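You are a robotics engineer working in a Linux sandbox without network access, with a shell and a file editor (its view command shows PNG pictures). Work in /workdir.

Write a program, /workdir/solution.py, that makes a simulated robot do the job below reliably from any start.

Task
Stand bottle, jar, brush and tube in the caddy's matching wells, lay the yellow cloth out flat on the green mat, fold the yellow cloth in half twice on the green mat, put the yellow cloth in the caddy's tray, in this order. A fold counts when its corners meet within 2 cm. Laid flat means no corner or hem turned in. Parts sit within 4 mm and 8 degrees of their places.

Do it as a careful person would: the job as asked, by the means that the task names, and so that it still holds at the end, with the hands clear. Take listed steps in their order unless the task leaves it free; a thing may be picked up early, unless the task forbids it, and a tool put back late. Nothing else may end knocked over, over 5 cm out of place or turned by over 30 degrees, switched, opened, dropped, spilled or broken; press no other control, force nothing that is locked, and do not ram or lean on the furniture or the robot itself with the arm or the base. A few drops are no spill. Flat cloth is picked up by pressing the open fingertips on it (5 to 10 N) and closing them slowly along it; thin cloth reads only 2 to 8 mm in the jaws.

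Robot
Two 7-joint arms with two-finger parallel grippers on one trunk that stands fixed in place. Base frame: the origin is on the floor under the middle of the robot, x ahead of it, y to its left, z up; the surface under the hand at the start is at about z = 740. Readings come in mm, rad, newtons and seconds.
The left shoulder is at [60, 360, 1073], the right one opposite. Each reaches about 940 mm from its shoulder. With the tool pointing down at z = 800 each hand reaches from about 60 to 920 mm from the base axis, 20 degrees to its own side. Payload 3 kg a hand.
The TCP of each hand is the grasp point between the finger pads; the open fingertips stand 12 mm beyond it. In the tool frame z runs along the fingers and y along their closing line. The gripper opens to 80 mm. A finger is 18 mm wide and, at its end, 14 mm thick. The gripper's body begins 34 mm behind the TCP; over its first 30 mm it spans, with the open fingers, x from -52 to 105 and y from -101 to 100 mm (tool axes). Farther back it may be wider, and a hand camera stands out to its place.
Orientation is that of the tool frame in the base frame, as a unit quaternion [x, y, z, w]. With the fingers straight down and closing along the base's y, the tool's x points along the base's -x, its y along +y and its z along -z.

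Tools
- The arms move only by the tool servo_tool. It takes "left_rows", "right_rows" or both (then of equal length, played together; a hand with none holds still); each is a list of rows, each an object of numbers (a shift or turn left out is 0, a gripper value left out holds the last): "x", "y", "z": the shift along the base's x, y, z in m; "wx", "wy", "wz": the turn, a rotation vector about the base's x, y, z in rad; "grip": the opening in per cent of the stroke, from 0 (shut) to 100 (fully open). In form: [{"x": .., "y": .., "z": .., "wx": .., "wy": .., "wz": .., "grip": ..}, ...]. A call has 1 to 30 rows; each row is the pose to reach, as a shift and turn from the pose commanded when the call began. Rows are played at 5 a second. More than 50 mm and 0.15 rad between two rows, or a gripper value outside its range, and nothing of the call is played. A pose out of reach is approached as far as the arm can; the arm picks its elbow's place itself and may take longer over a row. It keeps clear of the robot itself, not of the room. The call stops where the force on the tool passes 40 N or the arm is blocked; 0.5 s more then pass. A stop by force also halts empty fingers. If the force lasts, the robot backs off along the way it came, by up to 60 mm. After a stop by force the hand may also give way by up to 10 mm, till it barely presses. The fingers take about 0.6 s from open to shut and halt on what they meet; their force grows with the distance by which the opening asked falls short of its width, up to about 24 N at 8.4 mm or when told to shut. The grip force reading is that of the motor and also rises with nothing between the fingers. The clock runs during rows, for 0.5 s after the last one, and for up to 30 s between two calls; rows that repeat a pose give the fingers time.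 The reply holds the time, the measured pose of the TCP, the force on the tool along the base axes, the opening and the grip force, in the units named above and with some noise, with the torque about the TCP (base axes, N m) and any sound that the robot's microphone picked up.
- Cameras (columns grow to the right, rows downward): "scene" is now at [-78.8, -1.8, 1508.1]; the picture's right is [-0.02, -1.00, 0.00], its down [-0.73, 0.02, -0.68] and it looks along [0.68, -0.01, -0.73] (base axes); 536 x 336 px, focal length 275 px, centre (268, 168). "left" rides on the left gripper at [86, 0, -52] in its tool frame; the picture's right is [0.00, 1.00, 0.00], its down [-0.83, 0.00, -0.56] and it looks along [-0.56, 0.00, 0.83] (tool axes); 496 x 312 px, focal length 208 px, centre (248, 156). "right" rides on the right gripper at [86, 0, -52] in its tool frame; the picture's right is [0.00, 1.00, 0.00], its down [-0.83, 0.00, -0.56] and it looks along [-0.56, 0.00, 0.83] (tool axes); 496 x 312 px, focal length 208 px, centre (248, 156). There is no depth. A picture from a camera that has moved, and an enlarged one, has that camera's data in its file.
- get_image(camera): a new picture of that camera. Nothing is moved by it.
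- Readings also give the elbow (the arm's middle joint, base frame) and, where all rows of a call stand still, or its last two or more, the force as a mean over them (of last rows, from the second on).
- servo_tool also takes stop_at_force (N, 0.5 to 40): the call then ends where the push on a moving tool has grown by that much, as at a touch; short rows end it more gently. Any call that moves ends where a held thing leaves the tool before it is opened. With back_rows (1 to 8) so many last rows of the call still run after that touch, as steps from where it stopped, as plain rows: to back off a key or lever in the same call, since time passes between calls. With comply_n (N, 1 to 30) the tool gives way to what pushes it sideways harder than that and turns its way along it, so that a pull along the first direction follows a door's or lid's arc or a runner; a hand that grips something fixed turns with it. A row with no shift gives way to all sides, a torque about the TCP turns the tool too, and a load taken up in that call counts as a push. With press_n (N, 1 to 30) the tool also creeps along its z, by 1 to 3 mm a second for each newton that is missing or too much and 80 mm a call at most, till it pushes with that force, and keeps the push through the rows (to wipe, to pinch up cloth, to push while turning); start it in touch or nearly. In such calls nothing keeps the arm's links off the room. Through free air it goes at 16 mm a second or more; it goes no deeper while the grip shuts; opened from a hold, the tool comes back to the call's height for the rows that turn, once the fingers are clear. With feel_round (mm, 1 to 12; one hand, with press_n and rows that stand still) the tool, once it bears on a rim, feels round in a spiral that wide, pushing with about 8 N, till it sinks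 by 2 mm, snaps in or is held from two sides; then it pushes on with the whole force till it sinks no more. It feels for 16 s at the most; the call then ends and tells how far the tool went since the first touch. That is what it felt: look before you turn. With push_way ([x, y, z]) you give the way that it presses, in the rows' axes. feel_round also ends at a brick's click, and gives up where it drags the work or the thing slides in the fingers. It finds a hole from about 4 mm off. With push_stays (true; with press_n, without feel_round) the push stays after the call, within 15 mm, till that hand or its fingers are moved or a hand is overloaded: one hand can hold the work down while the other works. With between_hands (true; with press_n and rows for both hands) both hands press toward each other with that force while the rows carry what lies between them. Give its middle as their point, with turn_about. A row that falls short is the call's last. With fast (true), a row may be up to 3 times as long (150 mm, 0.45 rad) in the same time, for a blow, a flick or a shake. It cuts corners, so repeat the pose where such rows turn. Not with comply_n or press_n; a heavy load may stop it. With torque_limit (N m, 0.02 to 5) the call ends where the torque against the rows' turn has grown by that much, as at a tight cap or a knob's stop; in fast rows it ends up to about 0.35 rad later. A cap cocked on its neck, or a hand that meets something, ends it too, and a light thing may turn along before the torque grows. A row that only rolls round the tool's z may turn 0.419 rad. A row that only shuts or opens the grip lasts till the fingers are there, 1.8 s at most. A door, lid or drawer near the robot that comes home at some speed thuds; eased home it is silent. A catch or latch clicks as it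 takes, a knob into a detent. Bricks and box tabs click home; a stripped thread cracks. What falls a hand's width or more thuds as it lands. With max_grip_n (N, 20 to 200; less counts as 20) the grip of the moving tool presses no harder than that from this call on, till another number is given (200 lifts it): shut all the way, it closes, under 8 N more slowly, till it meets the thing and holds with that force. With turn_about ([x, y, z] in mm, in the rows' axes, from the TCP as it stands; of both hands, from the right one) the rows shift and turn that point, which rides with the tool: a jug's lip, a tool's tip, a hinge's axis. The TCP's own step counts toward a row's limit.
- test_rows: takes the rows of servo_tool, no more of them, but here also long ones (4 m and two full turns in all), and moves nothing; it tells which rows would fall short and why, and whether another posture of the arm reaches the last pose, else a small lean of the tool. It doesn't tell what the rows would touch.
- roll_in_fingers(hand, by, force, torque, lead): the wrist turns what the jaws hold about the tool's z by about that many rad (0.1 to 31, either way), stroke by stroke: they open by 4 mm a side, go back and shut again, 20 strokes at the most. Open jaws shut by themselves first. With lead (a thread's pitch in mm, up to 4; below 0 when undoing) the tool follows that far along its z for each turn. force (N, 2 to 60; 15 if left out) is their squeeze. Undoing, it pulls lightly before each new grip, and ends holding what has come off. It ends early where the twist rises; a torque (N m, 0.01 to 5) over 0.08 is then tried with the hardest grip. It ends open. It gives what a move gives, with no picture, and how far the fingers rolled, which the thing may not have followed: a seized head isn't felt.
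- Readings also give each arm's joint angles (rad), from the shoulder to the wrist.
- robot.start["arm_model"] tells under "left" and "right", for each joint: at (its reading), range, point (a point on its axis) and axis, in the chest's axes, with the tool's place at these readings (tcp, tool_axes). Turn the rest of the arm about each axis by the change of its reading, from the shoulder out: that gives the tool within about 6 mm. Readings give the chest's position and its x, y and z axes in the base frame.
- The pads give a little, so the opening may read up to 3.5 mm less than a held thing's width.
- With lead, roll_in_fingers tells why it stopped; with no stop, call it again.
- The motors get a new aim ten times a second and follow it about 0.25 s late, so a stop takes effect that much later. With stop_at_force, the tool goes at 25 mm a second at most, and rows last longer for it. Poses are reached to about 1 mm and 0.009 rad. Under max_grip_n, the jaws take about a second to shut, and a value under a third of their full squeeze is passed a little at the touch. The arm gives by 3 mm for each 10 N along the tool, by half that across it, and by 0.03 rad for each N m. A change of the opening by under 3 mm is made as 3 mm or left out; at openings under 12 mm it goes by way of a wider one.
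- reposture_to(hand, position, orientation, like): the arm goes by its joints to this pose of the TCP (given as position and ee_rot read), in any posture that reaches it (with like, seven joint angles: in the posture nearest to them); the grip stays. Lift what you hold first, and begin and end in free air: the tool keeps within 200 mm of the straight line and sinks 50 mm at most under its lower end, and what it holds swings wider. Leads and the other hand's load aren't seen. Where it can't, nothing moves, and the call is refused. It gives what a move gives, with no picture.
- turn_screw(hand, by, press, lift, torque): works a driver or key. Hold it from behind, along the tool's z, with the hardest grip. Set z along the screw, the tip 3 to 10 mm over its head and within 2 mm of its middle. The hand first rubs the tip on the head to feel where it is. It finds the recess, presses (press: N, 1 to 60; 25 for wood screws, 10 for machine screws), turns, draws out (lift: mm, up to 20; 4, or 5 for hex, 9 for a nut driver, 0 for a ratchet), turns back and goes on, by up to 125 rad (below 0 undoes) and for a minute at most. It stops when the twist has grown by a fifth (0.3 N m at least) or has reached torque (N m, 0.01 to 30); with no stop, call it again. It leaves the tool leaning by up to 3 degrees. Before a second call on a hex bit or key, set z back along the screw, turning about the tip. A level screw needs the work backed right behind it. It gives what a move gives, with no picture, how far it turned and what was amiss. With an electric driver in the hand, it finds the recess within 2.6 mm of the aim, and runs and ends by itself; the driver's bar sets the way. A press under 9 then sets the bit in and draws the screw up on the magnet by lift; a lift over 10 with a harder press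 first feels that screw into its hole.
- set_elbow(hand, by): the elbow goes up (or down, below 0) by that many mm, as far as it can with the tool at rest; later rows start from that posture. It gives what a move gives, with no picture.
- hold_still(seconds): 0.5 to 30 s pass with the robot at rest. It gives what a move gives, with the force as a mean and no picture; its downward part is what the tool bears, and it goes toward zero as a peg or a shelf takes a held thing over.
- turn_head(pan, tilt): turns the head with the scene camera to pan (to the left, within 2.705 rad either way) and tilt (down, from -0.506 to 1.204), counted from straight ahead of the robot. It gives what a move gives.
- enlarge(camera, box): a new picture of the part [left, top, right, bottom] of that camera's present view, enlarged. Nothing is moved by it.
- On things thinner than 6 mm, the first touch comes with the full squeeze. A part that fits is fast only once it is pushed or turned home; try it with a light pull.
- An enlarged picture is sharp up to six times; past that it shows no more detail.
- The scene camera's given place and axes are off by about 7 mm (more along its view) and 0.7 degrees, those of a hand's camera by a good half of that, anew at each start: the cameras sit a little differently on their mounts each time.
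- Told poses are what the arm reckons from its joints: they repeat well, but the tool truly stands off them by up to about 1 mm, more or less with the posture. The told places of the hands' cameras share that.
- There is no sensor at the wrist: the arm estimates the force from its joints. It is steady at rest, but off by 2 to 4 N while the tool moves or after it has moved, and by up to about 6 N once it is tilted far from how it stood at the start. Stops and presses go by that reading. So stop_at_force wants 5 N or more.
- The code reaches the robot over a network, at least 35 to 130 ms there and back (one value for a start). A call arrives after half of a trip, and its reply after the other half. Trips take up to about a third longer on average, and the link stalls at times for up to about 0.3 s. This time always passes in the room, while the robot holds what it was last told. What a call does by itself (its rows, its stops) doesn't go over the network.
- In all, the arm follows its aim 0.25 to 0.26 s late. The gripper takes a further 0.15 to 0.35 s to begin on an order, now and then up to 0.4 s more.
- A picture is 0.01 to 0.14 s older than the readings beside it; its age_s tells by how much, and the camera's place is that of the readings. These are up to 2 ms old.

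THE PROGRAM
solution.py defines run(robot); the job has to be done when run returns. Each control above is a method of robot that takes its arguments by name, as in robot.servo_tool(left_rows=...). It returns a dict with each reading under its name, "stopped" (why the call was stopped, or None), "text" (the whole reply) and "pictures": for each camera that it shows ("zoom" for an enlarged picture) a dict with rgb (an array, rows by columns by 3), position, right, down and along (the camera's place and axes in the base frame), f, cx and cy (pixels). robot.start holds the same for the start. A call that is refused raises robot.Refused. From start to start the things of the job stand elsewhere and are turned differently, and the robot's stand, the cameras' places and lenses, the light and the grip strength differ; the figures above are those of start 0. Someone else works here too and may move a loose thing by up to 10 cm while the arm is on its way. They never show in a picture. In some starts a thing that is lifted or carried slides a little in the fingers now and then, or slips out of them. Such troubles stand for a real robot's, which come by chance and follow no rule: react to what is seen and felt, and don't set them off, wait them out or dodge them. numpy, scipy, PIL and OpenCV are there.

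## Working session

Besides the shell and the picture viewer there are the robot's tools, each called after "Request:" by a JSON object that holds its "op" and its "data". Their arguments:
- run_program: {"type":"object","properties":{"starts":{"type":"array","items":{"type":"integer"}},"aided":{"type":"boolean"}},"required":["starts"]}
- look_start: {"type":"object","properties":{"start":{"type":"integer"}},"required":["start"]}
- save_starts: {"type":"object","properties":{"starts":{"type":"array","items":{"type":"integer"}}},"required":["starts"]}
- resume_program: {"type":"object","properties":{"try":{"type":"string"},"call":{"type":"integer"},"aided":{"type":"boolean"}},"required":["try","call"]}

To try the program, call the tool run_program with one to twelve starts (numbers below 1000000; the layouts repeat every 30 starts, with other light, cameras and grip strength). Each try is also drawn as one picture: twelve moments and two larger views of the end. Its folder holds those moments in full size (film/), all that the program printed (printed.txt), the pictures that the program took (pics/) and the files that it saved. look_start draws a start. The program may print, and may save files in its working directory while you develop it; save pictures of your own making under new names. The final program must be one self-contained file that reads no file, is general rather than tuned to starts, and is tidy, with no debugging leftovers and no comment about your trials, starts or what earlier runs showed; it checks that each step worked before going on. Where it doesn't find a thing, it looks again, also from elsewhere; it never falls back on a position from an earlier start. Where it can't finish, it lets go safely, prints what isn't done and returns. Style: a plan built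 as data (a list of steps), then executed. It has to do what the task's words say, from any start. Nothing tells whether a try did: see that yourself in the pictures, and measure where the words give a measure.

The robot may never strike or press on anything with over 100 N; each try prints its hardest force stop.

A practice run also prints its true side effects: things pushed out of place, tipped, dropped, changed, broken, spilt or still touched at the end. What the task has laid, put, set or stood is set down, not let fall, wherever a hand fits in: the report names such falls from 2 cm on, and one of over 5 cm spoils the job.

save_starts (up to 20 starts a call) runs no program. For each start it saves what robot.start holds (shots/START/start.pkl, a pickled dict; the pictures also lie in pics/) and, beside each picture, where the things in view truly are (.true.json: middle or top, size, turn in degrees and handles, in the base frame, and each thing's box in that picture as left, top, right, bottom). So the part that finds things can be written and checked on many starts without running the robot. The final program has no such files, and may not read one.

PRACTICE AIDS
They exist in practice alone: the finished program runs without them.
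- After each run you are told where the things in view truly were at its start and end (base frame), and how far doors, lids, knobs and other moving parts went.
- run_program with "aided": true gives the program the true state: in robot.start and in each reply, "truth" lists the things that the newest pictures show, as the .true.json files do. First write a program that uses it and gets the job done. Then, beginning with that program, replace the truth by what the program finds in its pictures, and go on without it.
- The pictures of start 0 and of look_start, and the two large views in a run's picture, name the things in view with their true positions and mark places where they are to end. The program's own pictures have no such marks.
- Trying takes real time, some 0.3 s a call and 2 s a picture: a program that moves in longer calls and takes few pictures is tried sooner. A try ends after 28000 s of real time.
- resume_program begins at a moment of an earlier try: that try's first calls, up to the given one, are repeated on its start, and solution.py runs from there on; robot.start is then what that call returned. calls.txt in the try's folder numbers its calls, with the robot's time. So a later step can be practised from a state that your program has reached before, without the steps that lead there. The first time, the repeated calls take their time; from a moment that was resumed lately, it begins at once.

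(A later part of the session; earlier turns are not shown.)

View /workdir/tmp/ov2.png

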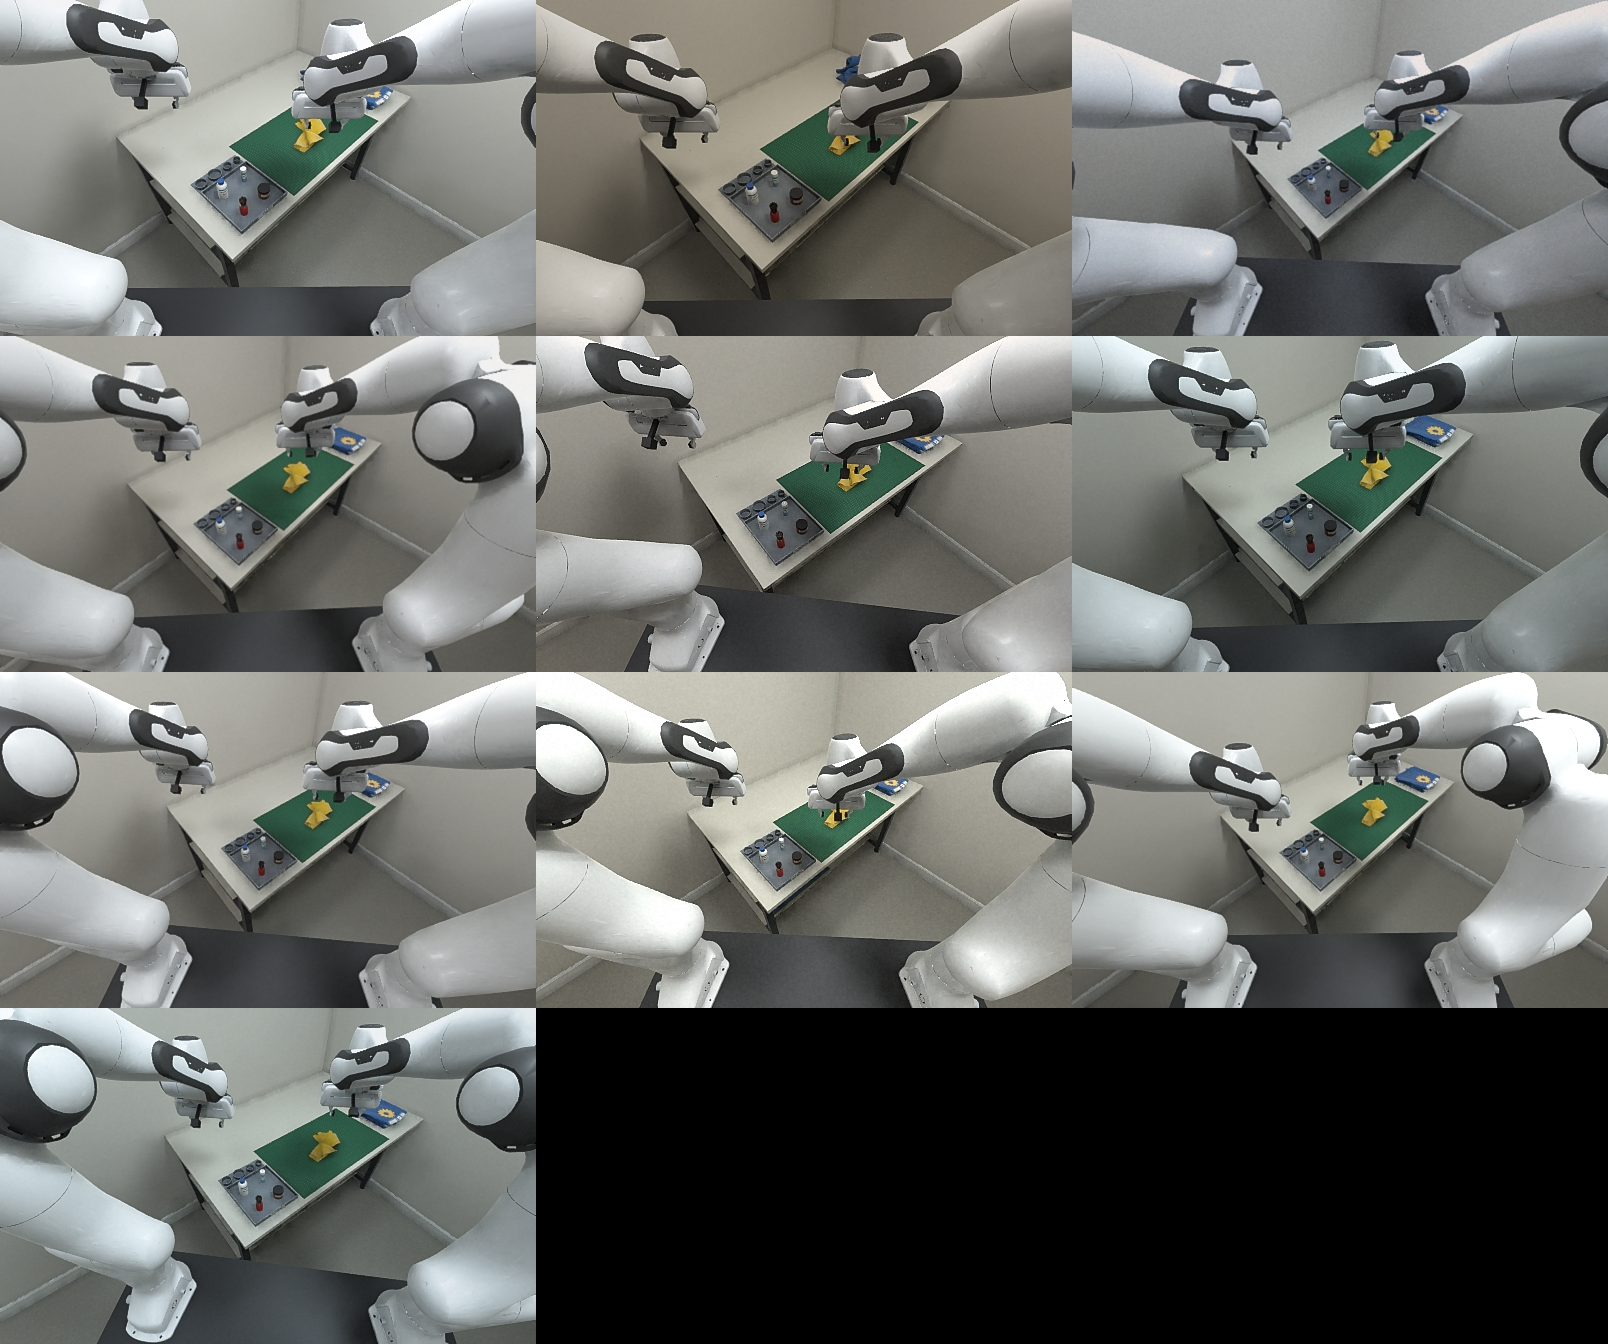

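```bash
cd /workdir; mkdir -p dev; cat > dev/base0.py <<'E'
import numpy as np, cv2, pickle, time, os
from scipy.spatial.transform import Rotation as Rot
def tool_rot(yaw=0.0, tilt=0.0, tilt_dir=None):
    """Fingers down; camera looks toward `yaw`; tilted so that the fingers lean toward tilt_dir."""
    R = Rot.from_euler('z', yaw) * Rot.from_quat([0, 1, 0, 0])
    d = yaw if tilt_dir is None else tilt_dir
    return Rot.from_rotvec(tilt * np.array([np.sin(d), -np.cos(d), 0])) * R
class Bot:
    def __init__(s, robot):
        s.r = robot; s.last = robot.start; s.n=0; s.shots=[]
    def pos(s, h): return np.array(s.last[h + '_position'], float)
    def rot(s, h): return Rot.from_quat(s.last[h + '_ee_rot'])
    def keep(s, rep):
        if 'left_position' in rep: s.last = rep
        return rep
    def move(s, step=45, turn=0.14, hold=0, opts={}, **goals):
        n = 1; D = {}
        for h, g in goals.items():
            p, R, grip = (list(g) + [None, None])[:3]
            dp = np.zeros(3) if p is None else np.array(p, float) - s.pos(h)
            dr = np.zeros(3) if R is None else (R * s.rot(h).inv()).as_rotvec()
            D[h] = dp, dr, grip
            n = max(n, int(np.ceil(np.linalg.norm(dp) / step)), int(np.ceil(np.linalg.norm(dr) / turn)))
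        done = 0
        while done < n:
            k = min(30-hold, n - done); a = {}
            for h, (dp, dr, grip) in D.items():
                rows = []
                for i in list(range(1, k + 1)) + [k]*hold:
                    row = dict(zip(('x', 'y', 'z', 'wx', 'wy', 'wz'), map(float, np.r_[dp / 1000, dr] * i / n)))
                    if grip is not None: row['grip'] = grip
                    rows.append(row)
                a[h + '_rows'] = rows
            rep = s.keep(s.r.servo_tool(**a, **opts)); done += k
            if rep['stopped']: print('STOPPED', rep['stopped']); break
        return rep
    def shot(s, cam, box=None, tag=''):
        rep = s.r.get_image(camera=cam) if box is None else s.r.enlarge(camera=cam, box=[int(b) for b in box])
        p = rep['pictures']['zoom' if box is not None else cam]
        s.shots.append(dict(p, cam=cam, tag=tag, truth=rep.get('truth'), state={k:v for k,v in s.last.items() if k not in('pictures','text','arm_model')}))
        return p
    def dump(s): pickle.dump(s.shots, open('shots.pkl','wb'))
E
cat dev/base0.py > solution.py; cat >> solution.py <<'E'
def run(robot):
    b=Bot(robot); t=time.time()
    print(os.getcwd(), os.listdir('.'))
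    rep=b.move(left=([430,130,950],tool_rot(0,-0.3)), right=([780,-204,930],tool_rot(0,-0.3)))
    print(rep['text']); print(rep.keys(), rep['pictures'].keys(), time.time()-t)
    b.shot('left'); b.shot('right'); print(time.time()-t)
    p=b.shot('right',[148,20,348,220]); print({k:(v if k!='rgb' else v.shape) for k,v in p.items()})
    p=b.shot('left',[124,0,372,156]); print({k:(v if k!='rgb' else v.shape) for k,v in p.items()})
    p=b.shot('left',[0,0,496,312]); print({k:(v if k!='rgb' else v.shape) for k,v in p.items()})
    rep=b.move(left=([500,400,1000],tool_rot(0,0)), right=([500,-450,1000],tool_rot(0,0)))
    rep=robot.turn_head(pan=0,tilt=0.8); print(rep['text'],rep['pictures'].keys())
    b.shot('scene')
    p=b.shot('scene',[170,130,300,250]); print({k:(v if k!='rgb' else v.shape) for k,v in p.items()})
    p=b.shot('scene',[275,115,345,170]); print({k:(v if k!='rgb' else v.shape) for k,v in p.items()})
    rep=robot.test_rows(right_rows=[dict(x=0.3,y=0.3,z=-0.24),dict(x=0.44,y=0.36,z=-0.24)]); print(rep)
    print(b.shots[0]['truth'])
    b.dump(); print(time.time()-t)
E
```

```text
(no output)
```

Request:
{"op": "run_program", "data": {"starts": [0], "aided": true}}

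```text
start 0: the program ran to its end; ended at 7 s after 12 calls; force stops 0; side effects: none; picture: runs/003_start0/film.png
truly, at the start (base frame, mm): alcohol bottle middle [477.0, 152.0, 788.0], turned -45.0 degrees; flux jar middle [481.0, 7.0, 765.0], turned -45.0 degrees; dusting brush middle [407.0, 74.0, 783.0], turned -45.0 degrees; swab tube middle [548.0, 81.0, 778.0], turned -45.0 degrees; yellow cloth middle [819.0, -204.0, 758.0], its own corners [[892.0, -138.0, 741.0], [866.0, -225.0, 741.0], [788.0, -258.0, 744.0], [729.0, -131.0, 741.0]], 21% lying open; caddy's tray top [481.0, 78.0, 744.0], turned -45.0 degrees; cleaning caddy middle [506.0, 103.0, 751.0], turned -45.0 degrees
truly, at the end (base frame, mm): alcohol bottle middle [477.0, 152.0, 788.0], turned -45.0 degrees; flux jar middle [481.0, 7.0, 765.0], turned -45.0 degrees; dusting brush middle [407.0, 74.0, 783.0], turned -45.0 degrees; swab tube middle [548.0, 81.0, 778.0], turned -45.0 degrees; yellow cloth middle [819.0, -204.0, 758.0], its own corners [[892.0, -138.0, 741.0], [866.0, -225.0, 741.0], [788.0, -258.0, 744.0], [729.0, -131.0, 741.0]], 21% lying open; caddy's tray top [481.0, 78.0, 744.0], turned -45.0 degrees; cleaning caddy middle [506.0, 103.0, 751.0], turned -45.0 degrees
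l short': 'row 2 (row 2: the arm is stretched; short by 123.0 mm and 0.0 rad; no clear posture reaches the last pose from here)', 'truth': [{'name': 'alcohol bottle', 'centre': [477.0, 152.0, 788.0], 'size': [36.0, 36.0, 88.0], 'yaw': -45.0, 'tilt': 0, 'foot_top_z': [744.0, 832.0]}, {'name': 'flux jar', 'centre': [481.0, 7.0, 765.0], 'size': [44.0, 44.0, 43.0], 'yaw': -45.0, 'tilt': 0, 'foot_top_z': [744.0, 787.0]}, {'name': 'dusting brush', 'centre': [407.0, 74.0, 783.0], 'size': [28.0, 28.0, 78.0], 'yaw': -45.0, 'tilt': 0, 'foot_top_z': [744.0, 822.0]}, {'name': 'swab tube', 'centre': [548.0, 81.0, 778.0], 'size': [22.0, 22.0, 69.0], 'yaw': -45.0, 'tilt': 0, 'foot_top_z': [744.0, 813.0]}, {'name': 'yellow cloth', 'centre': [819.0, -204.0, 758.0], 'corners': [[729.0, -204.0, 776.0], [882.0, -253.0, 758.0], [892.0, -138.0, 741.0], [734.0, -119.0, 747.0]], 'top_z': 795.0, 'own_corners': [[892.0, -138.0, 741.0], [866.0, -225.0, 741.0], [788.0, -258.0, 744.0], [729.0, -131.0, 741.0]], 'lies_open': 0.21}, {'name': 'green mat', 'top': [827.0, -191.0, 740.0], 'size': [620.0, 370.0], 'yaw': -45.0}, {'name': "caddy's tray", 'top': [481.0, 78.0, 744.0], 'size': [210.0, 210.0], 'yaw': -45.0}, {'name': 'cleaning caddy', 'centre': [506.0, 103.0, 751.0], 'size': [220.0, 290.0, 22.0], 'yaw': -45.0, 'tilt': 0, 'foot_top_z': [740.0, 762.0]}], 'pictures': {}}
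[{'name': 'alcohol bottle', 'centre': [477.0, 152.0, 788.0], 'size': [36.0, 36.0, 88.0], 'yaw': -45.0, 'tilt': 0, 'foot_top_z': [744.0, 832.0]}, {'name': 'flux jar', 'centre': [481.0, 7.0, 765.0], 'size': [44.0, 44.0, 43.0], 'yaw': -45.0, 'tilt': 0, 'foot_top_z': [744.0, 787.0]}, {'name': 'dusting brush', 'centre': [407.0, 74.0, 783.0], 'size': [28.0, 28.0, 78.0], 'yaw': -45.0, 'tilt': 0, 'foot_top_z': [744.0, 822.0]}, {'name': 'swab tube', 'centre': [548.0, 81.0, 778.0], 'size': [22.0, 22.0, 69.0], 'yaw': -45.0, 'tilt': 0, 'foot_top_z': [744.0, 813.0]}, {'name': 'yellow cloth', 'centre': [819.0, -204.0, 758.0], 'corners': [[729.0, -204.0, 776.0], [882.0, -253.0, 758.0], [892.0, -138.0, 741.0], [734.0, -119.0, 747.0]], 'top_z': 795.0, 'own_corners': [[892.0, -138.0, 741.0], [866.0, -225.0, 741.0], [788.0, -258.0, 744.0], [729.0, -131.0, 741.0]], 'lies_open': 0.21}, {'name': "caddy's tray", 'top': [481.0, 78.0, 744.0], 'size': [210.0, 210.0], 'yaw': -45.0}, {'name': 'cleaning caddy', 'centre': [506.0, 103.0, 751.0], 'size': [220.0, 290.0, 22.0], 'yaw': -45.0, 'tilt': 0, 'foot_top_z': [740.0, 762.0]}]
6.937556982040405
```

```bash
cd /workdir; ls -R runs/003_start0; cut -c1-900 runs/003_start0/printed.txt; cat runs/003_start0/calls.txt | cut -c1-200
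```

```text
runs/003_start0:
calls.txt
film
film.png
pics
printed.txt
shots.pkl
solution.py

runs/003_start0/film:
00_0s.png
01_0s.png
02_5s.png
03_5s.png
04_5s.png
05_5s.png
06_7s.png
07_7s.png
08_7s.png
09_7s.png
10_7s.png
11_7s.png

runs/003_start0/pics:
000_left.json
000_left.png
000_right.json
000_right.png
000_scene.json
000_scene.png
002_left.json
002_left.png
003_right.json
003_right.png
004_zoom.json
004_zoom.png
005_zoom.json
005_zoom.png
006_zoom.json
006_zoom.png
010_scene.json
010_scene.png
011_zoom.json
011_zoom.png
012_zoom.json
012_zoom.png
/workdir/runs/003_start0 ['.link', 'solution.py', 'printed.txt', 'pics']
time: 2.2
left_position: [430.0, 130.1, 950.5]
left_ee_rot: [0.0, 0.989, 0.001, -0.147]
left_wrist_force: [0.8, -1.2, -1.3]
left_torque: [0.01, 0.15, 0.19]
left_gripper_width: 80.0
left_grip_force: 0.0
left_joint angles: [0.262, -0.017, 0.244, 2.389, 0.168, 1.037, 0.401]
left_elbow: [127.1, 321.1, 1389.8]
right_position: [780.0, -204.0, 931.3]
right_ee_rot: [-0.001, 0.989, 0.001, -0.149]
right_wrist_force: [-2.1, -0.3, 0.2]
right_torque: [0.13, -0.03, -0.12]
right_gripper_width: 80.0
right_grip_force: 0.1
right_joint angles: [0.18, 1.105, 0.04, 0.646, 0.026, 1.684, 0.202]
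right_elbow: [374.1, -299.0, 1141.2]
left joints allow a turn about the tool's z of: [4.014, -1.571]
right joints allow a turn about the tool's z of: [1.92, -4.014]
chest position: [0.1, 0.2, 1072.9]
chest axes: [[1.0, 0.0, 0.0], [0.0, 1.0, -0.0002], [0.0, 0.0002, 1.0]]
head pan, tilt: [-0.021, 0.822]
dict_keys(['stopped', 'text', 'time', 'left_position', 'left_ee_rot', 'left_wrist_force', 'left_torque', 'left_gripper_width', 'left_grip_force', 'left_joint angles', 'left_elbow', 'right_position', 'right_ee_rot', 'right_wrist_force', 'right_torque', 'right_gripper_width', 'right_grip_force', 'right_joint angles', 'right_elbow', "left joints allow a turn about the tool's z of", "right joints allow a turn about the tool's z of", 'chest position', 'chest axes', 'head pan, tilt', 'truth', 'pictures']) dict_keys([]) 1.2485308647155762
1.9732937812805176
{'position': array([ 712.8, -205.7, 1004.6]), 'right': array([-8.0e-04,  1.0e+00,  3.5e-03]), 'down': array([ 9.561e-01, -2.000e-04,  2.930e-01]), 'along': array([ 0.293 ,  0.0036, -0.9561]), 'f': 324.8, 'cx': 248.0, 'cy': 212.2, 'age_s': 0.11, 'rgb': (312, 496, 3)}
{'position': array([ 362.9,  129.6, 1025.5]), 'right': array([-7.0e-04,  1.0e+00,  3.3e-03]), 'down': array([ 9.551e-01, -3.000e-04,  2.964e-01]), 'along': array([ 0.2964,  0.0034, -0.9551]), 'f': 416.5, 'cx': 248.0, 'cy': 312.0, 'age_s': 0.118, 'rgb': (312, 496, 3)}
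{'position': array([ 363.1,  129.6, 1025.5]), 'right': array([-8.0e-04,  1.0e+00,  3.2e-03]), 'down': array([ 9.551e-01, -2.000e-04,  2.962e-01]), 'along': array([ 0.2962,  0.0033, -0.9552]), 'f': 208.2, 'cx': 248.0, 'cy': 156.0, 'age_s': 0.111, 'rgb': (312, 496, 3)}
time: 6.5
left_position: [499.9, 400.0, 999.6]
left_ee_rot: [0.001, 1.0, -0.003, -0.004]
left_wrist_force: [1.6, -0.9, -0.5]
left_torque: [0.01, -0.03, 0.08]
left_gripper_width: 80.0
left_grip_force: 0.1
left_joint angles: [-0.017, -0.216, -0.075, 2.51, -0.014, 0.857, -0.084]
left_elbow: [72.1, 366.2, 1399.0]
right_position: [500.4, -449.8, 998.4]
right_ee_rot: [0.0, 1.0, -0.001, 0.0]
right_wrist_force: [-3.1, -0.6, 0.5]
right_torque: [-0.03, -0.18, 0.04]
right_gripper_width: 80.0
right_grip_force: 0.0
right_joint angles: [-0.073, -0.195, -0.127, 2.492, -0.035, 0.845, -0.175]
right_elbow: [78.2, -372.1, 1398.9]
chest position: [0.1, 0.0, 1072.9]
chest axes: [[1.0, 0.0, 0.0], [0.0, 1.0, 0.0], [0.0, 0.0, 1.0]]
head pan, tilt: [0.0, 0.799] dict_keys([])
{'position': array([ -77.6,    0. , 1510. ]), 'right': array([ 8.e-04, -1.e+00,  0.e+00]), 'down': array([-7.173e-01, -6.000e-04, -6.967e-01]), 'along': array([ 6.967e-01,  6.000e-04, -7.173e-01]), 'f': 769.3, 'cx': 360.4, 'cy': 106.4, 'age_s': 0.11, 'rgb': (336, 536, 3)}
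{'position': array([ -77.6,    0. , 1510. ]), 'right': array([ 8.e-04, -1.e+00,  0.e+00]), 'down': array([-7.173e-01, -6.000e-04, -6.967e-01]), 'along': array([ 6.967e-01,  6.000e-04, -7.173e-01]), 'f': 1678.5, 'cx': 11.4, 'cy': 323.8, 'age_s': 0.103, 'rgb': (336, 536, 3)}
{'stopped': None, 'text': 'right hand would fall short: row 2 (row 2: the arm is stretched; short by 123.0 mm and 0.0 rad; no clear posture reaches the last pose from here)', 'right hand would fall short': 'row 2 (row 2: the arm is stretched; short by 123.0 mm and 0.0 rad; no clear posture reaches the last pose from here)', 'truth': [{'name': 'alcohol bottle', 'centre': [477.0, 152.0, 788.0], 'size': [36.0, 36.0, 88.0], 'yaw': -45.0, 'tilt': 0, 'foot_top_z': [744.0, 832.0]}, {'name': 'flux jar', 'centre': [481.0, 7.0, 765.0], 'size': [44.0, 44.0, 43.0], 'yaw': -45.0, 'tilt': 0, 'foot_top_z': [744.0, 787.0]}, {'name': 'dusting brush', 'centre': [407.0, 74.0, 783.0], 'size': [28.0, 28.0, 78.0], 'yaw': -45.0, 'tilt': 0, 'foot_top_z': [744.0, 822.0]}, {'name': 'swab tube', 'centre': [548.0, 81.0, 778.0], 'size': [22.0, 22.0, 69.0], 'yaw': -45.0, 'tilt': 0, 'foot_top_z': [744.0, 813.0]}, {'na
[{'name': 'alcohol bottle', 'centre': [477.0, 152.0, 788.0], 'size': [36.0, 36.0, 88.0], 'yaw': -45.0, 'tilt': 0, 'foot_top_z': [744.0, 832.0]}, {'name': 'flux jar', 'centre': [481.0, 7.0, 765.0], 'size': [44.0, 44.0, 43.0], 'yaw': -45.0, 'tilt': 0, 'foot_top_z': [744.0, 787.0]}, {'name': 'dusting brush', 'centre': [407.0, 74.0, 783.0], 'size': [28.0, 28.0, 78.0], 'yaw': -45.0, 'tilt': 0, 'foot_top_z': [744.0, 822.0]}, {'name': 'swab tube', 'centre': [548.0, 81.0, 778.0], 'size': [22.0, 22.0, 69.0], 'yaw': -45.0, 'tilt': 0, 'foot_top_z': [744.0, 813.0]}, {'name': 'yellow cloth', 'centre': [819.0, -204.0, 758.0], 'corners':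 [[729.0, -204.0, 776.0], [882.0, -253.0, 758.0], [892.0, -138.0, 741.0], [734.0, -119.0, 747.0]], 'top_z': 795.0, 'own_corners': [[892.0, -138.0, 741.0], [866.0, -225.0, 741.0], [788.0, -258.0, 744.0], [729.0, -131.0, 741.0]], 'lies_open': 0.21}, {'name': "caddy's tray
6.937556982040405
1 2.2 s servo_tool
2 2.2 s get_image
3 2.3 s get_image
4 2.4 s enlarge
5 2.4 s enlarge
6 2.5 s enlarge
7 5.4 s servo_tool
8 6.5 s turn_head
9 6.5 s get_image
10 6.6 s enlarge
11 6.6 s enlarge
12 6.7 s test_rows
```

View /workdir/runs/003_start0/film.png

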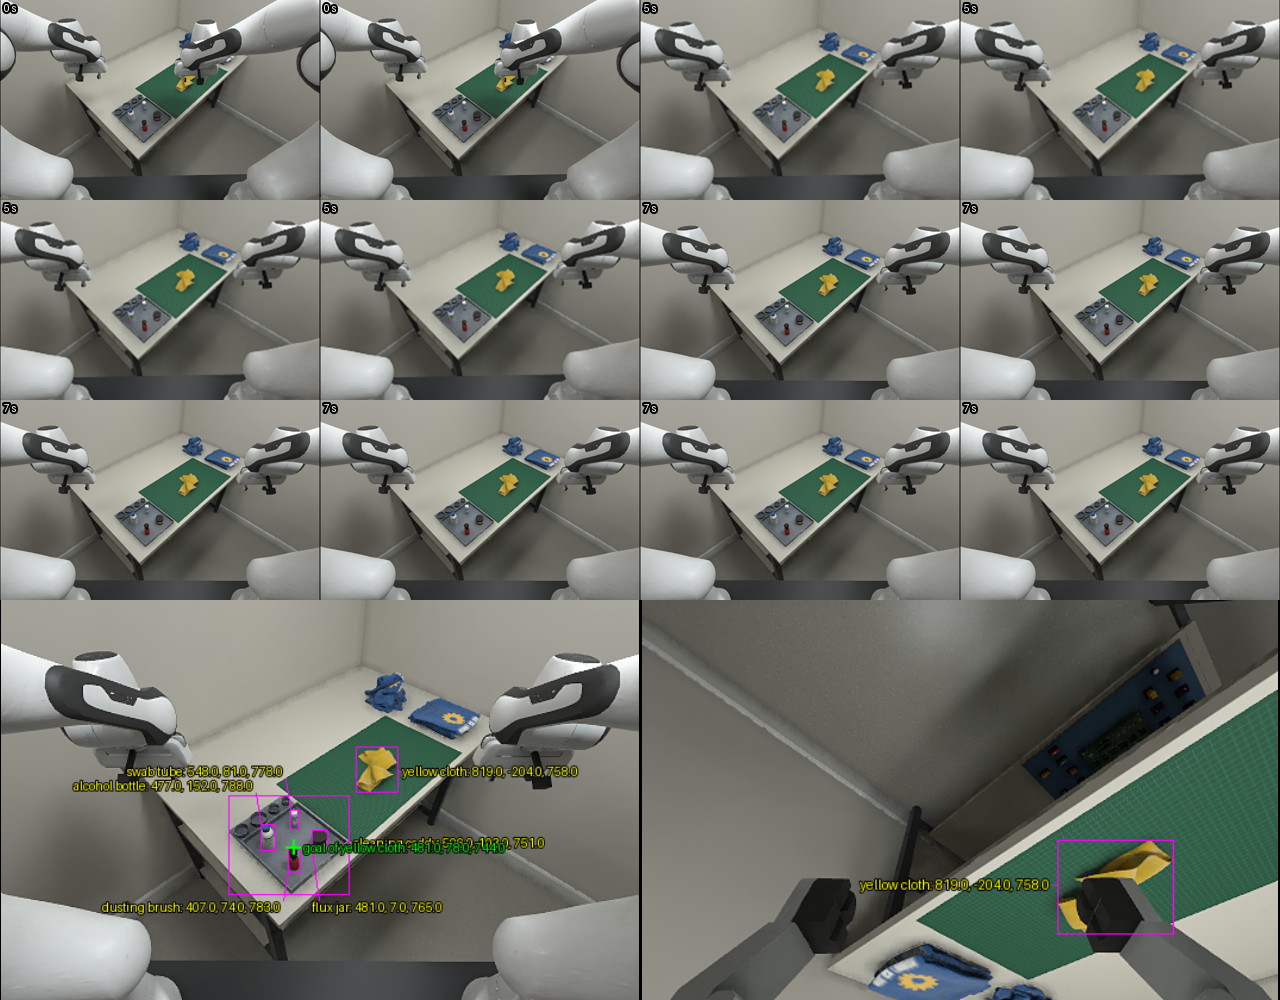

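```bash
cd /workdir; cat > dev/sheet.py <<'E'
import sys,cv2,glob,numpy as np,os
def sheet(files,out,cols=3,w=536,h=336):
    ims=[]
    for f in files:
        im=cv2.imread(f); s=min(w/im.shape[1],h/im.shape[0]); im=cv2.resize(im,None,fx=s,fy=s,interpolation=cv2.INTER_AREA if s<1 else cv2.INTER_CUBIC)
        c=np.zeros((h,w,3),np.uint8); c[:im.shape[0],:im.shape[1]]=im[:h,:w]
        cv2.putText(c,os.path.basename(f)[:-4],(3,14),0,0.5,(0,0,255),1); ims.append(c)
    while len(ims)%cols: ims.append(ims[0]*0)
    cv2.imwrite(out,np.vstack([np.hstack(ims[i:i+cols]) for i in range(0,len(ims),cols)]))
if __name__=='__main__':
    cols=int(sys.argv[1]); w=int(sys.argv[2]); sheet(sys.argv[3:],'/workdir/tmp/s.png',cols,w,int(w*336/536))
E
python3 dev/sheet.py 2 800 runs/003_start0/pics/{002_left,003_right,004_zoom,005_zoom,011_zoom,012_zoom}.png
```

```text
(no output)
```

View /workdir/tmp/s.png

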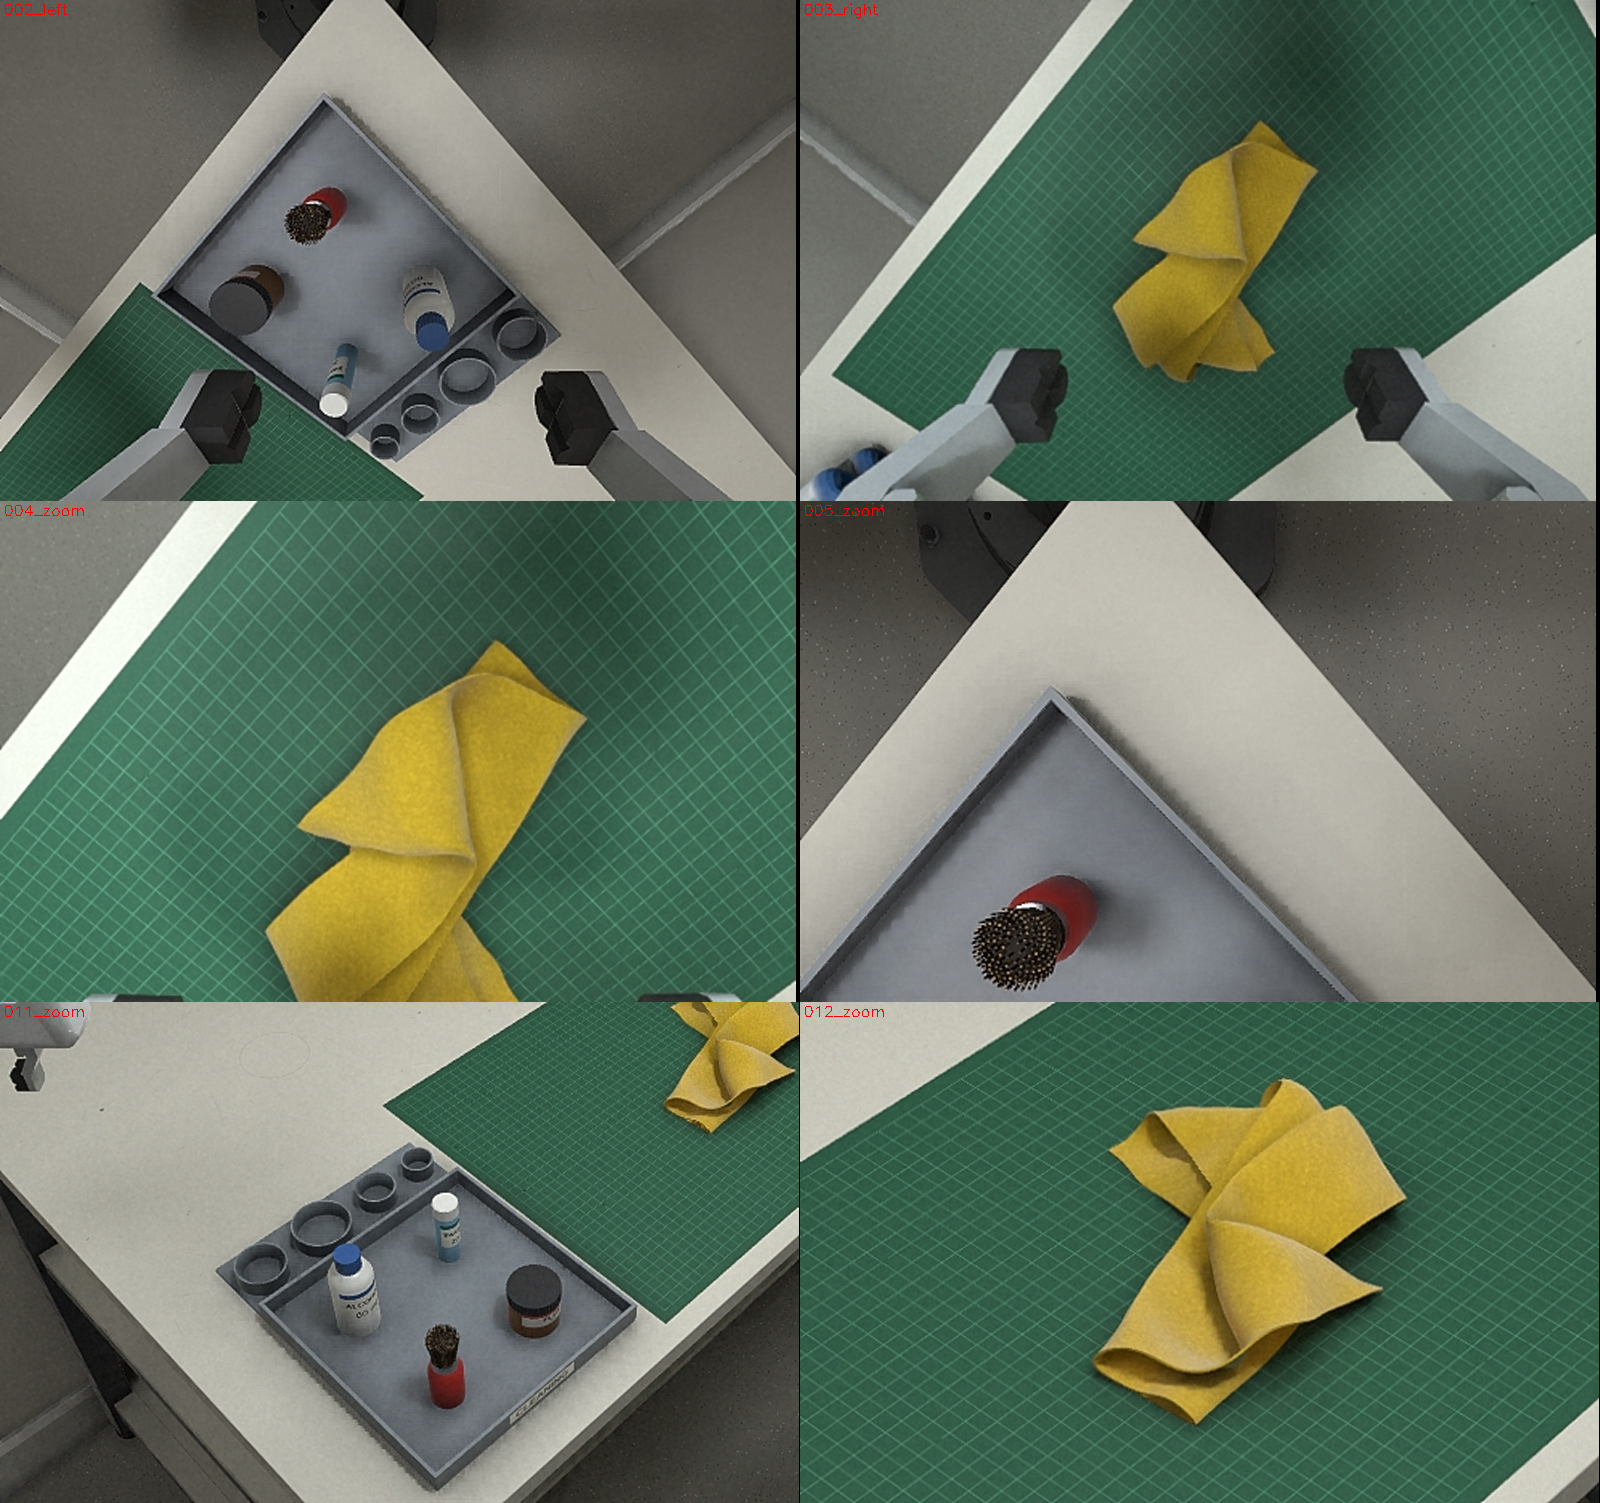

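```bash
cd /workdir; cat >> dev/base0.py <<'E'
    def proj(s,p,X):
        d=np.asarray(X,float)-p['position']; z=d@p['along']
        return np.stack([p['cx']+p['f']*(d@p['right'])/z, p['cy']+p['f']*(d@p['down'])/z],-1)
    def zoom(s,X,r,cam='scene',tag=''):
        if cam!='scene' or not hasattr(s,'sc'): p=s.shot(cam)
        else: p=s.sc
        if cam=='scene': s.sc=p
        c=s.proj(p,X); q=r*p['f']/np.linalg.norm(np.array(X)-p['position']); H,W=p['rgb'].shape[:2]
        z=s.shot(cam,[max(0,c[0]-q),max(0,c[1]-q),min(W,c[0]+q),min(H,c[1]+q)],tag)
        s.cloth(tag); return z
    def cloth(s,tag=''):
        for t in s.shots[-1]['truth'] or []:
            if t['name']=='yellow cloth':
                print(tag,round(s.last['time'],1),{k:v for k,v in t.items() if k in('centre','own_corners','lies_open','top_z')},[k for k in t if k not in('centre','own_corners','lies_open','top_z','name','corners')]); return t
    def st(s,h,tag=''):
        L=s.last; print(tag,h,L['time'],L[h+'_position'],'F',L[h+'_wrist_force'],'w',L[h+'_gripper_width'],'g',L[h+'_grip_force'],L['stopped'])
    def pinch(s,h,force=7,rows=8,start=100,end=0):
        s.keep(s.r.servo_tool(**{h+'_rows':[dict(grip=start)]*3},press_n=force)); s.st(h,'pressed')
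        s.keep(s.r.servo_tool(**{h+'_rows':[dict(grip=start+(end-start)*(i+1)/rows) for i in range(rows)]+[dict(grip=end)]*2},press_n=force)); s.st(h,'shut')
E
cat dev/base0.py > solution.py; cat >> solution.py <<'E'
def run(robot):
    b=Bot(robot); t=time.time()
    b.move(right=([800,-195,850],tool_rot(0,0)))
    b.move(right=([800,-195,762],tool_rot(0,0)),step=15); b.st('right')
    b.zoom([800,-195,760],200)
    b.move(right=(None,None,0),hold=4); b.st('right')
    b.move(right=([800,-195,900],),step=25); b.st('right')
    b.zoom([800,-195,820],200)
    b.move(right=([720,-120,1100],),step=25); b.st('right')
    b.zoom([720,-120,950],250); print(time.time()-t)
    b.keep(robot.hold_still(seconds=2))
    b.zoom([720,-120,950],250)
    b.move(right=(None,tool_rot(1.2)));b.zoom([720,-120,950],250)
    b.move(right=(None,tool_rot(-1.2)));b.zoom([720,-120,950],250)
    b.dump(); print(time.time()-t)
E
```

```text
(no output)
```

Request:
{"op": "run_program", "data": {"starts": [0], "aided": true}}

```text
start 0: the program ran to its end; ended at 22 s after 15 calls; force stops 0; side effects: bench cloth is still touched; picture: runs/004_start0/film.png
truly, at the start (base frame, mm): alcohol bottle middle [477.0, 152.0, 788.0], turned -45.0 degrees; flux jar middle [481.0, 7.0, 765.0], turned -45.0 degrees; dusting brush middle [407.0, 74.0, 783.0], turned -45.0 degrees; swab tube middle [548.0, 81.0, 778.0], turned -45.0 degrees; yellow cloth middle [819.0, -204.0, 758.0], its own corners [[892.0, -138.0, 741.0], [866.0, -225.0, 741.0], [788.0, -258.0, 744.0], [729.0, -131.0, 741.0]], 21% lying open; caddy's tray top [481.0, 78.0, 744.0], turned -45.0 degrees; cleaning caddy middle [506.0, 103.0, 751.0], turned -45.0 degrees
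truly, at the end (base frame, mm): alcohol bottle middle [477.0, 152.0, 788.0], turned -45.0 degrees; flux jar middle [481.0, 7.0, 765.0], turned -45.0 degrees; dusting brush middle [407.0, 74.0, 783.0], turned -45.0 degrees; swab tube middle [548.0, 81.0, 778.0], turned -45.0 degrees; yellow cloth middle [726.0, -132.0, 1058.0], its own corners [[784.0, -126.0, 971.0], [682.0, -163.0, 980.0], [704.0, -126.0, 1072.0], [728.0, -94.0, 998.0]], 12% lying open; green mat top [827.0, -191.0, 740.0], turned -45.0 degrees; caddy's tray top [481.0, 78.0, 744.0], turned -45.0 degrees; cleaning caddy middle [506.0, 103.0, 751.0], turned -45.0 degrees
 right 3.7 [800.1, -194.9, 761.6] F [-0.5, -0.7, 1.7] w 80.0 g 0.1 None
 3.7 {'centre': [819.0, -204.0, 758.0], 'top_z': 795.0, 'own_corners': [[893.0, -138.0, 741.0], [866.0, -225.0, 741.0], [785.0, -257.0, 742.0], [729.0, -131.0, 741.0]], 'lies_open': 0.2} []
 right 7.6 [800.5, -194.9, 762.3] F [-0.7, -0.6, 4.1] w 4.4 g 24.2 None
 right 9.5 [800.0, -195.1, 899.2] F [-2.5, -0.9, -0.6] w 4.4 g 24.0 None
 9.5 {'centre': [813.0, -193.0, 861.0], 'top_z': 934.0, 'own_corners': [[833.0, -136.0, 777.0], [846.0, -243.0, 781.0], [798.0, -215.0, 873.0], [762.0, -170.0, 803.0]], 'lies_open': 0.13} []
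 right 12.2 [719.6, -119.9, 1099.4] F [-2.2, -0.4, -0.8] w 4.4 g 23.8 None
 12.2 {'centre': [732.0, -118.0, 1061.0], 'top_z': 1134.0, 'own_corners': [[752.0, -61.0, 976.0], [762.0, -167.0, 980.0], [718.0, -140.0, 1073.0], [681.0, -98.0, 1002.0]], 'lies_open': 0.12} []
37.83175301551819
 14.8 {'centre': [732.0, -118.0, 1061.0], 'top_z': 1135.0, 'own_corners': [[752.0, -61.0, 977.0], [762.0, -169.0, 981.0], [718.0, -140.0, 1073.0], [682.0, -96.0, 1003.0]], 'lies_open': 0.12} []
 17.2 {'centre': [723.0, -109.0, 1060.0], 'top_z': 1135.0, 'own_corners': [[678.0, -76.0, 974.0], [782.0, -110.0, 981.0], [738.0, -128.0, 1072.0], [684.0, -139.0, 1000.0]], 'lies_open': 0.12} []
 21.4 {'centre': [726.0, -132.0, 1058.0], 'top_z': 1133.0, 'own_corners': [[784.0, -126.0, 971.0], [682.0, -164.0, 980.0], [704.0, -126.0, 1072.0], [728.0, -94.0, 998.0]], 'lies_open': 0.12} []
75.80281019210815
```

```bash
cd /workdir; python3 dev/sheet.py 3 536 runs/004_start0/pics/*zoom.png
```

```text
(no output)
```

View /workdir/tmp/s.png

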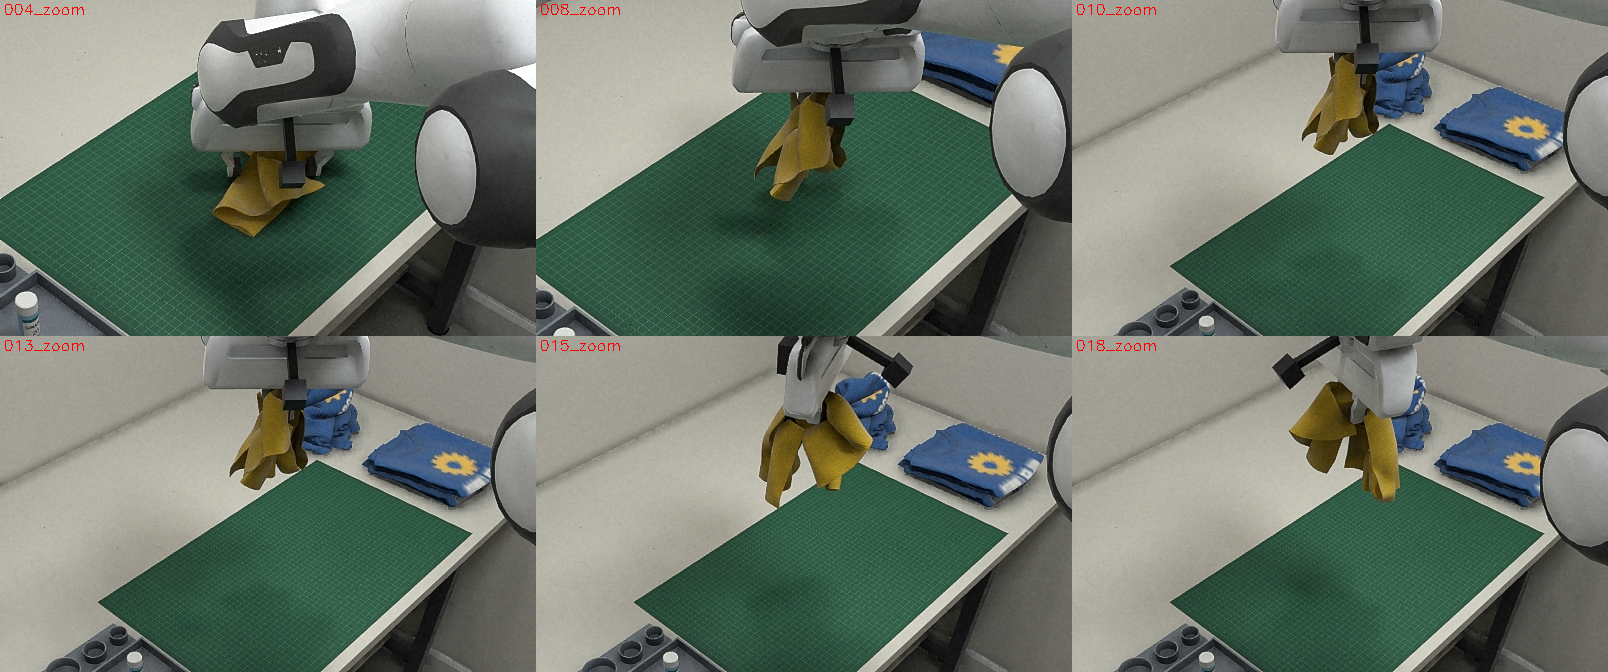

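```bash
cd /workdir; cat dev/base0.py > solution.py; cat >> solution.py <<'E'
def run(robot):
    b=Bot(robot); t=time.time()
    b.move(left=([450,400,1000],),right=([733,-134,830],tool_rot(0.0,0),50))
    b.move(right=([733,-134,765],),step=15); b.st('right')
    b.keep(robot.servo_tool(right_rows=[dict(z=-0.004*i) for i in range(1,6)],stop_at_force=5)); b.st('right')
    b.shot('right')
    b.pinch('right',7,5,50)
    b.shot('right')
    b.move(right=([733,-134,900],),step=25); b.st('right')
    b.zoom([760,-150,820],200)
    b.move(right=([720,-120,1200],),step=40); b.st('right')
    b.zoom([720,-120,1000],300); print(time.time()-t)
    b.move(right=(None,tool_rot(1.2)));b.zoom([720,-120,1000],300)
    b.move(right=(None,tool_rot(-1.2)));b.zoom([720,-120,1000],300)
    b.dump(); print(time.time()-t)
E
```

```text
(no output)
```

Request:
{"op": "run_program", "data": {"starts": [0], "aided": true}}

```text
start 0: the program ran to its end; ended at 26 s after 16 calls; force stops 0; side effects: bench cloth is still touched; picture: runs/005_start0/film.png
truly, at the start (base frame, mm): alcohol bottle middle [477.0, 152.0, 788.0], turned -45.0 degrees; flux jar middle [481.0, 7.0, 765.0], turned -45.0 degrees; dusting brush middle [407.0, 74.0, 783.0], turned -45.0 degrees; swab tube middle [548.0, 81.0, 778.0], turned -45.0 degrees; yellow cloth middle [819.0, -204.0, 758.0], its own corners [[892.0, -138.0, 741.0], [866.0, -225.0, 741.0], [788.0, -258.0, 744.0], [729.0, -131.0, 741.0]], 21% lying open; caddy's tray top [481.0, 78.0, 744.0], turned -45.0 degrees; cleaning caddy middle [506.0, 103.0, 751.0], turned -45.0 degrees
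truly, at the end (base frame, mm): alcohol bottle middle [477.0, 152.0, 788.0], turned -45.0 degrees; flux jar middle [481.0, 7.0, 765.0], turned -45.0 degrees; dusting brush middle [407.0, 74.0, 783.0], turned -45.0 degrees; swab tube middle [548.0, 81.0, 778.0], turned -45.0 degrees; yellow cloth middle [727.0, -138.0, 1025.0], its own corners [[751.0, -106.0, 884.0], [696.0, -159.0, 871.0], [716.0, -120.0, 1026.0], [732.0, -98.0, 1086.0]], 14% lying open; green mat top [827.0, -191.0, 740.0], turned -45.0 degrees; caddy's tray top [481.0, 78.0, 744.0], turned -45.0 degrees; cleaning caddy middle [506.0, 103.0, 751.0], turned -45.0 degrees
 right 4.8 [732.1, -132.4, 765.6] F [-1.5, -1.5, 0.7] w 40.0 g 0.1 None
 right 6.2 [732.1, -132.8, 756.2] F [-1.9, -0.9, 2.2] w 40.0 g 0.1 stopped in row 4 (right hand): the force on the tool changed by as much as was asked; the commanded pose now lies on the row's line, as far along as the tool got
pressed right 7.5 [732.5, -132.7, 755.6] F [-3.0, -1.3, 6.8] w 40.0 g 0.2 None
shut right 15.2 [732.5, -132.7, 755.8] F [-1.3, -0.9, 7.0] w 6.8 g 3.0 None
 right 17.0 [732.8, -134.4, 896.1] F [-0.3, -1.1, -1.6] w 2.0 g 22.7 None
 17.0 {'centre': [803.0, -193.0, 780.0], 'top_z': 892.0, 'own_corners': [[928.0, -180.0, 741.0], [850.0, -224.0, 741.0], [670.0, -171.0, 741.0], [714.0, -83.0, 796.0]], 'lies_open': 0.23} []
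 right 19.5 [719.4, -120.0, 1199.9] F [-0.7, 0.1, 0.0] w 2.0 g 23.0 None
 19.5 {'centre': [738.0, -121.0, 1025.0], 'top_z': 1196.0, 'own_corners': [[728.0, -71.0, 885.0], [728.0, -142.0, 871.0], [716.0, -123.0, 1025.0], [708.0, -98.0, 1086.0]], 'lies_open': 0.14} []
42.788267850875854
 21.9 {'centre': [724.0, -102.0, 1026.0], 'top_z': 1197.0, 'own_corners': [[691.0, -118.0, 885.0], [756.0, -98.0, 871.0], [722.0, -126.0, 1026.0], [699.0, -132.0, 1086.0]], 'lies_open': 0.13} []
 26.1 {'centre': [727.0, -138.0, 1025.0], 'top_z': 1197.0, 'own_corners': [[750.0, -106.0, 884.0], [696.0, -159.0, 871.0], [716.0, -120.0, 1026.0], [731.0, -98.0, 1086.0]], 'lies_open': 0.13} []
59.349870443344116
```

```bash
cd /workdir; d=$(ls -d runs/* | tail -1); cat $d/printed.txt | cut -c1-300; python3 dev/sheet.py 3 536 $(ls $d/pics/*.png | grep -v -E "000_|scene")
```

```text
 right 4.8 [732.1, -132.4, 765.6] F [-1.5, -1.5, 0.7] w 40.0 g 0.1 None
 right 6.2 [732.1, -132.8, 756.2] F [-1.9, -0.9, 2.2] w 40.0 g 0.1 stopped in row 4 (right hand): the force on the tool changed by as much as was asked; the commanded pose now lies on the row's line, as far along as the tool got
pressed right 7.5 [732.5, -132.7, 755.6] F [-3.0, -1.3, 6.8] w 40.0 g 0.2 None
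shut right 15.2 [732.5, -132.7, 755.8] F [-1.3, -0.9, 7.0] w 6.8 g 3.0 None
 right 17.0 [732.8, -134.4, 896.1] F [-0.3, -1.1, -1.6] w 2.0 g 22.7 None
 17.0 {'centre': [803.0, -193.0, 780.0], 'top_z': 892.0, 'own_corners': [[928.0, -180.0, 741.0], [850.0, -224.0, 741.0], [670.0, -171.0, 741.0], [714.0, -83.0, 796.0]], 'lies_open': 0.23} []
 right 19.5 [719.4, -120.0, 1199.9] F [-0.7, 0.1, 0.0] w 2.0 g 23.0 None
 19.5 {'centre': [738.0, -121.0, 1025.0], 'top_z': 1196.0, 'own_corners': [[728.0, -71.0, 885.0], [728.0, -142.0, 871.0], [716.0, -123.0, 1025.0], [708.0, -98.0, 1086.0]], 'lies_open': 0.14} []
42.788267850875854
 21.9 {'centre': [724.0, -102.0, 1026.0], 'top_z': 1197.0, 'own_corners': [[691.0, -118.0, 885.0], [756.0, -98.0, 871.0], [722.0, -126.0, 1026.0], [699.0, -132.0, 1086.0]], 'lies_open': 0.13} []
 26.1 {'centre': [727.0, -138.0, 1025.0], 'top_z': 1197.0, 'own_corners': [[750.0, -106.0, 884.0], [696.0, -159.0, 871.0], [716.0, -120.0, 1026.0], [731.0, -98.0, 1086.0]], 'lies_open': 0.13} []
59.349870443344116
```

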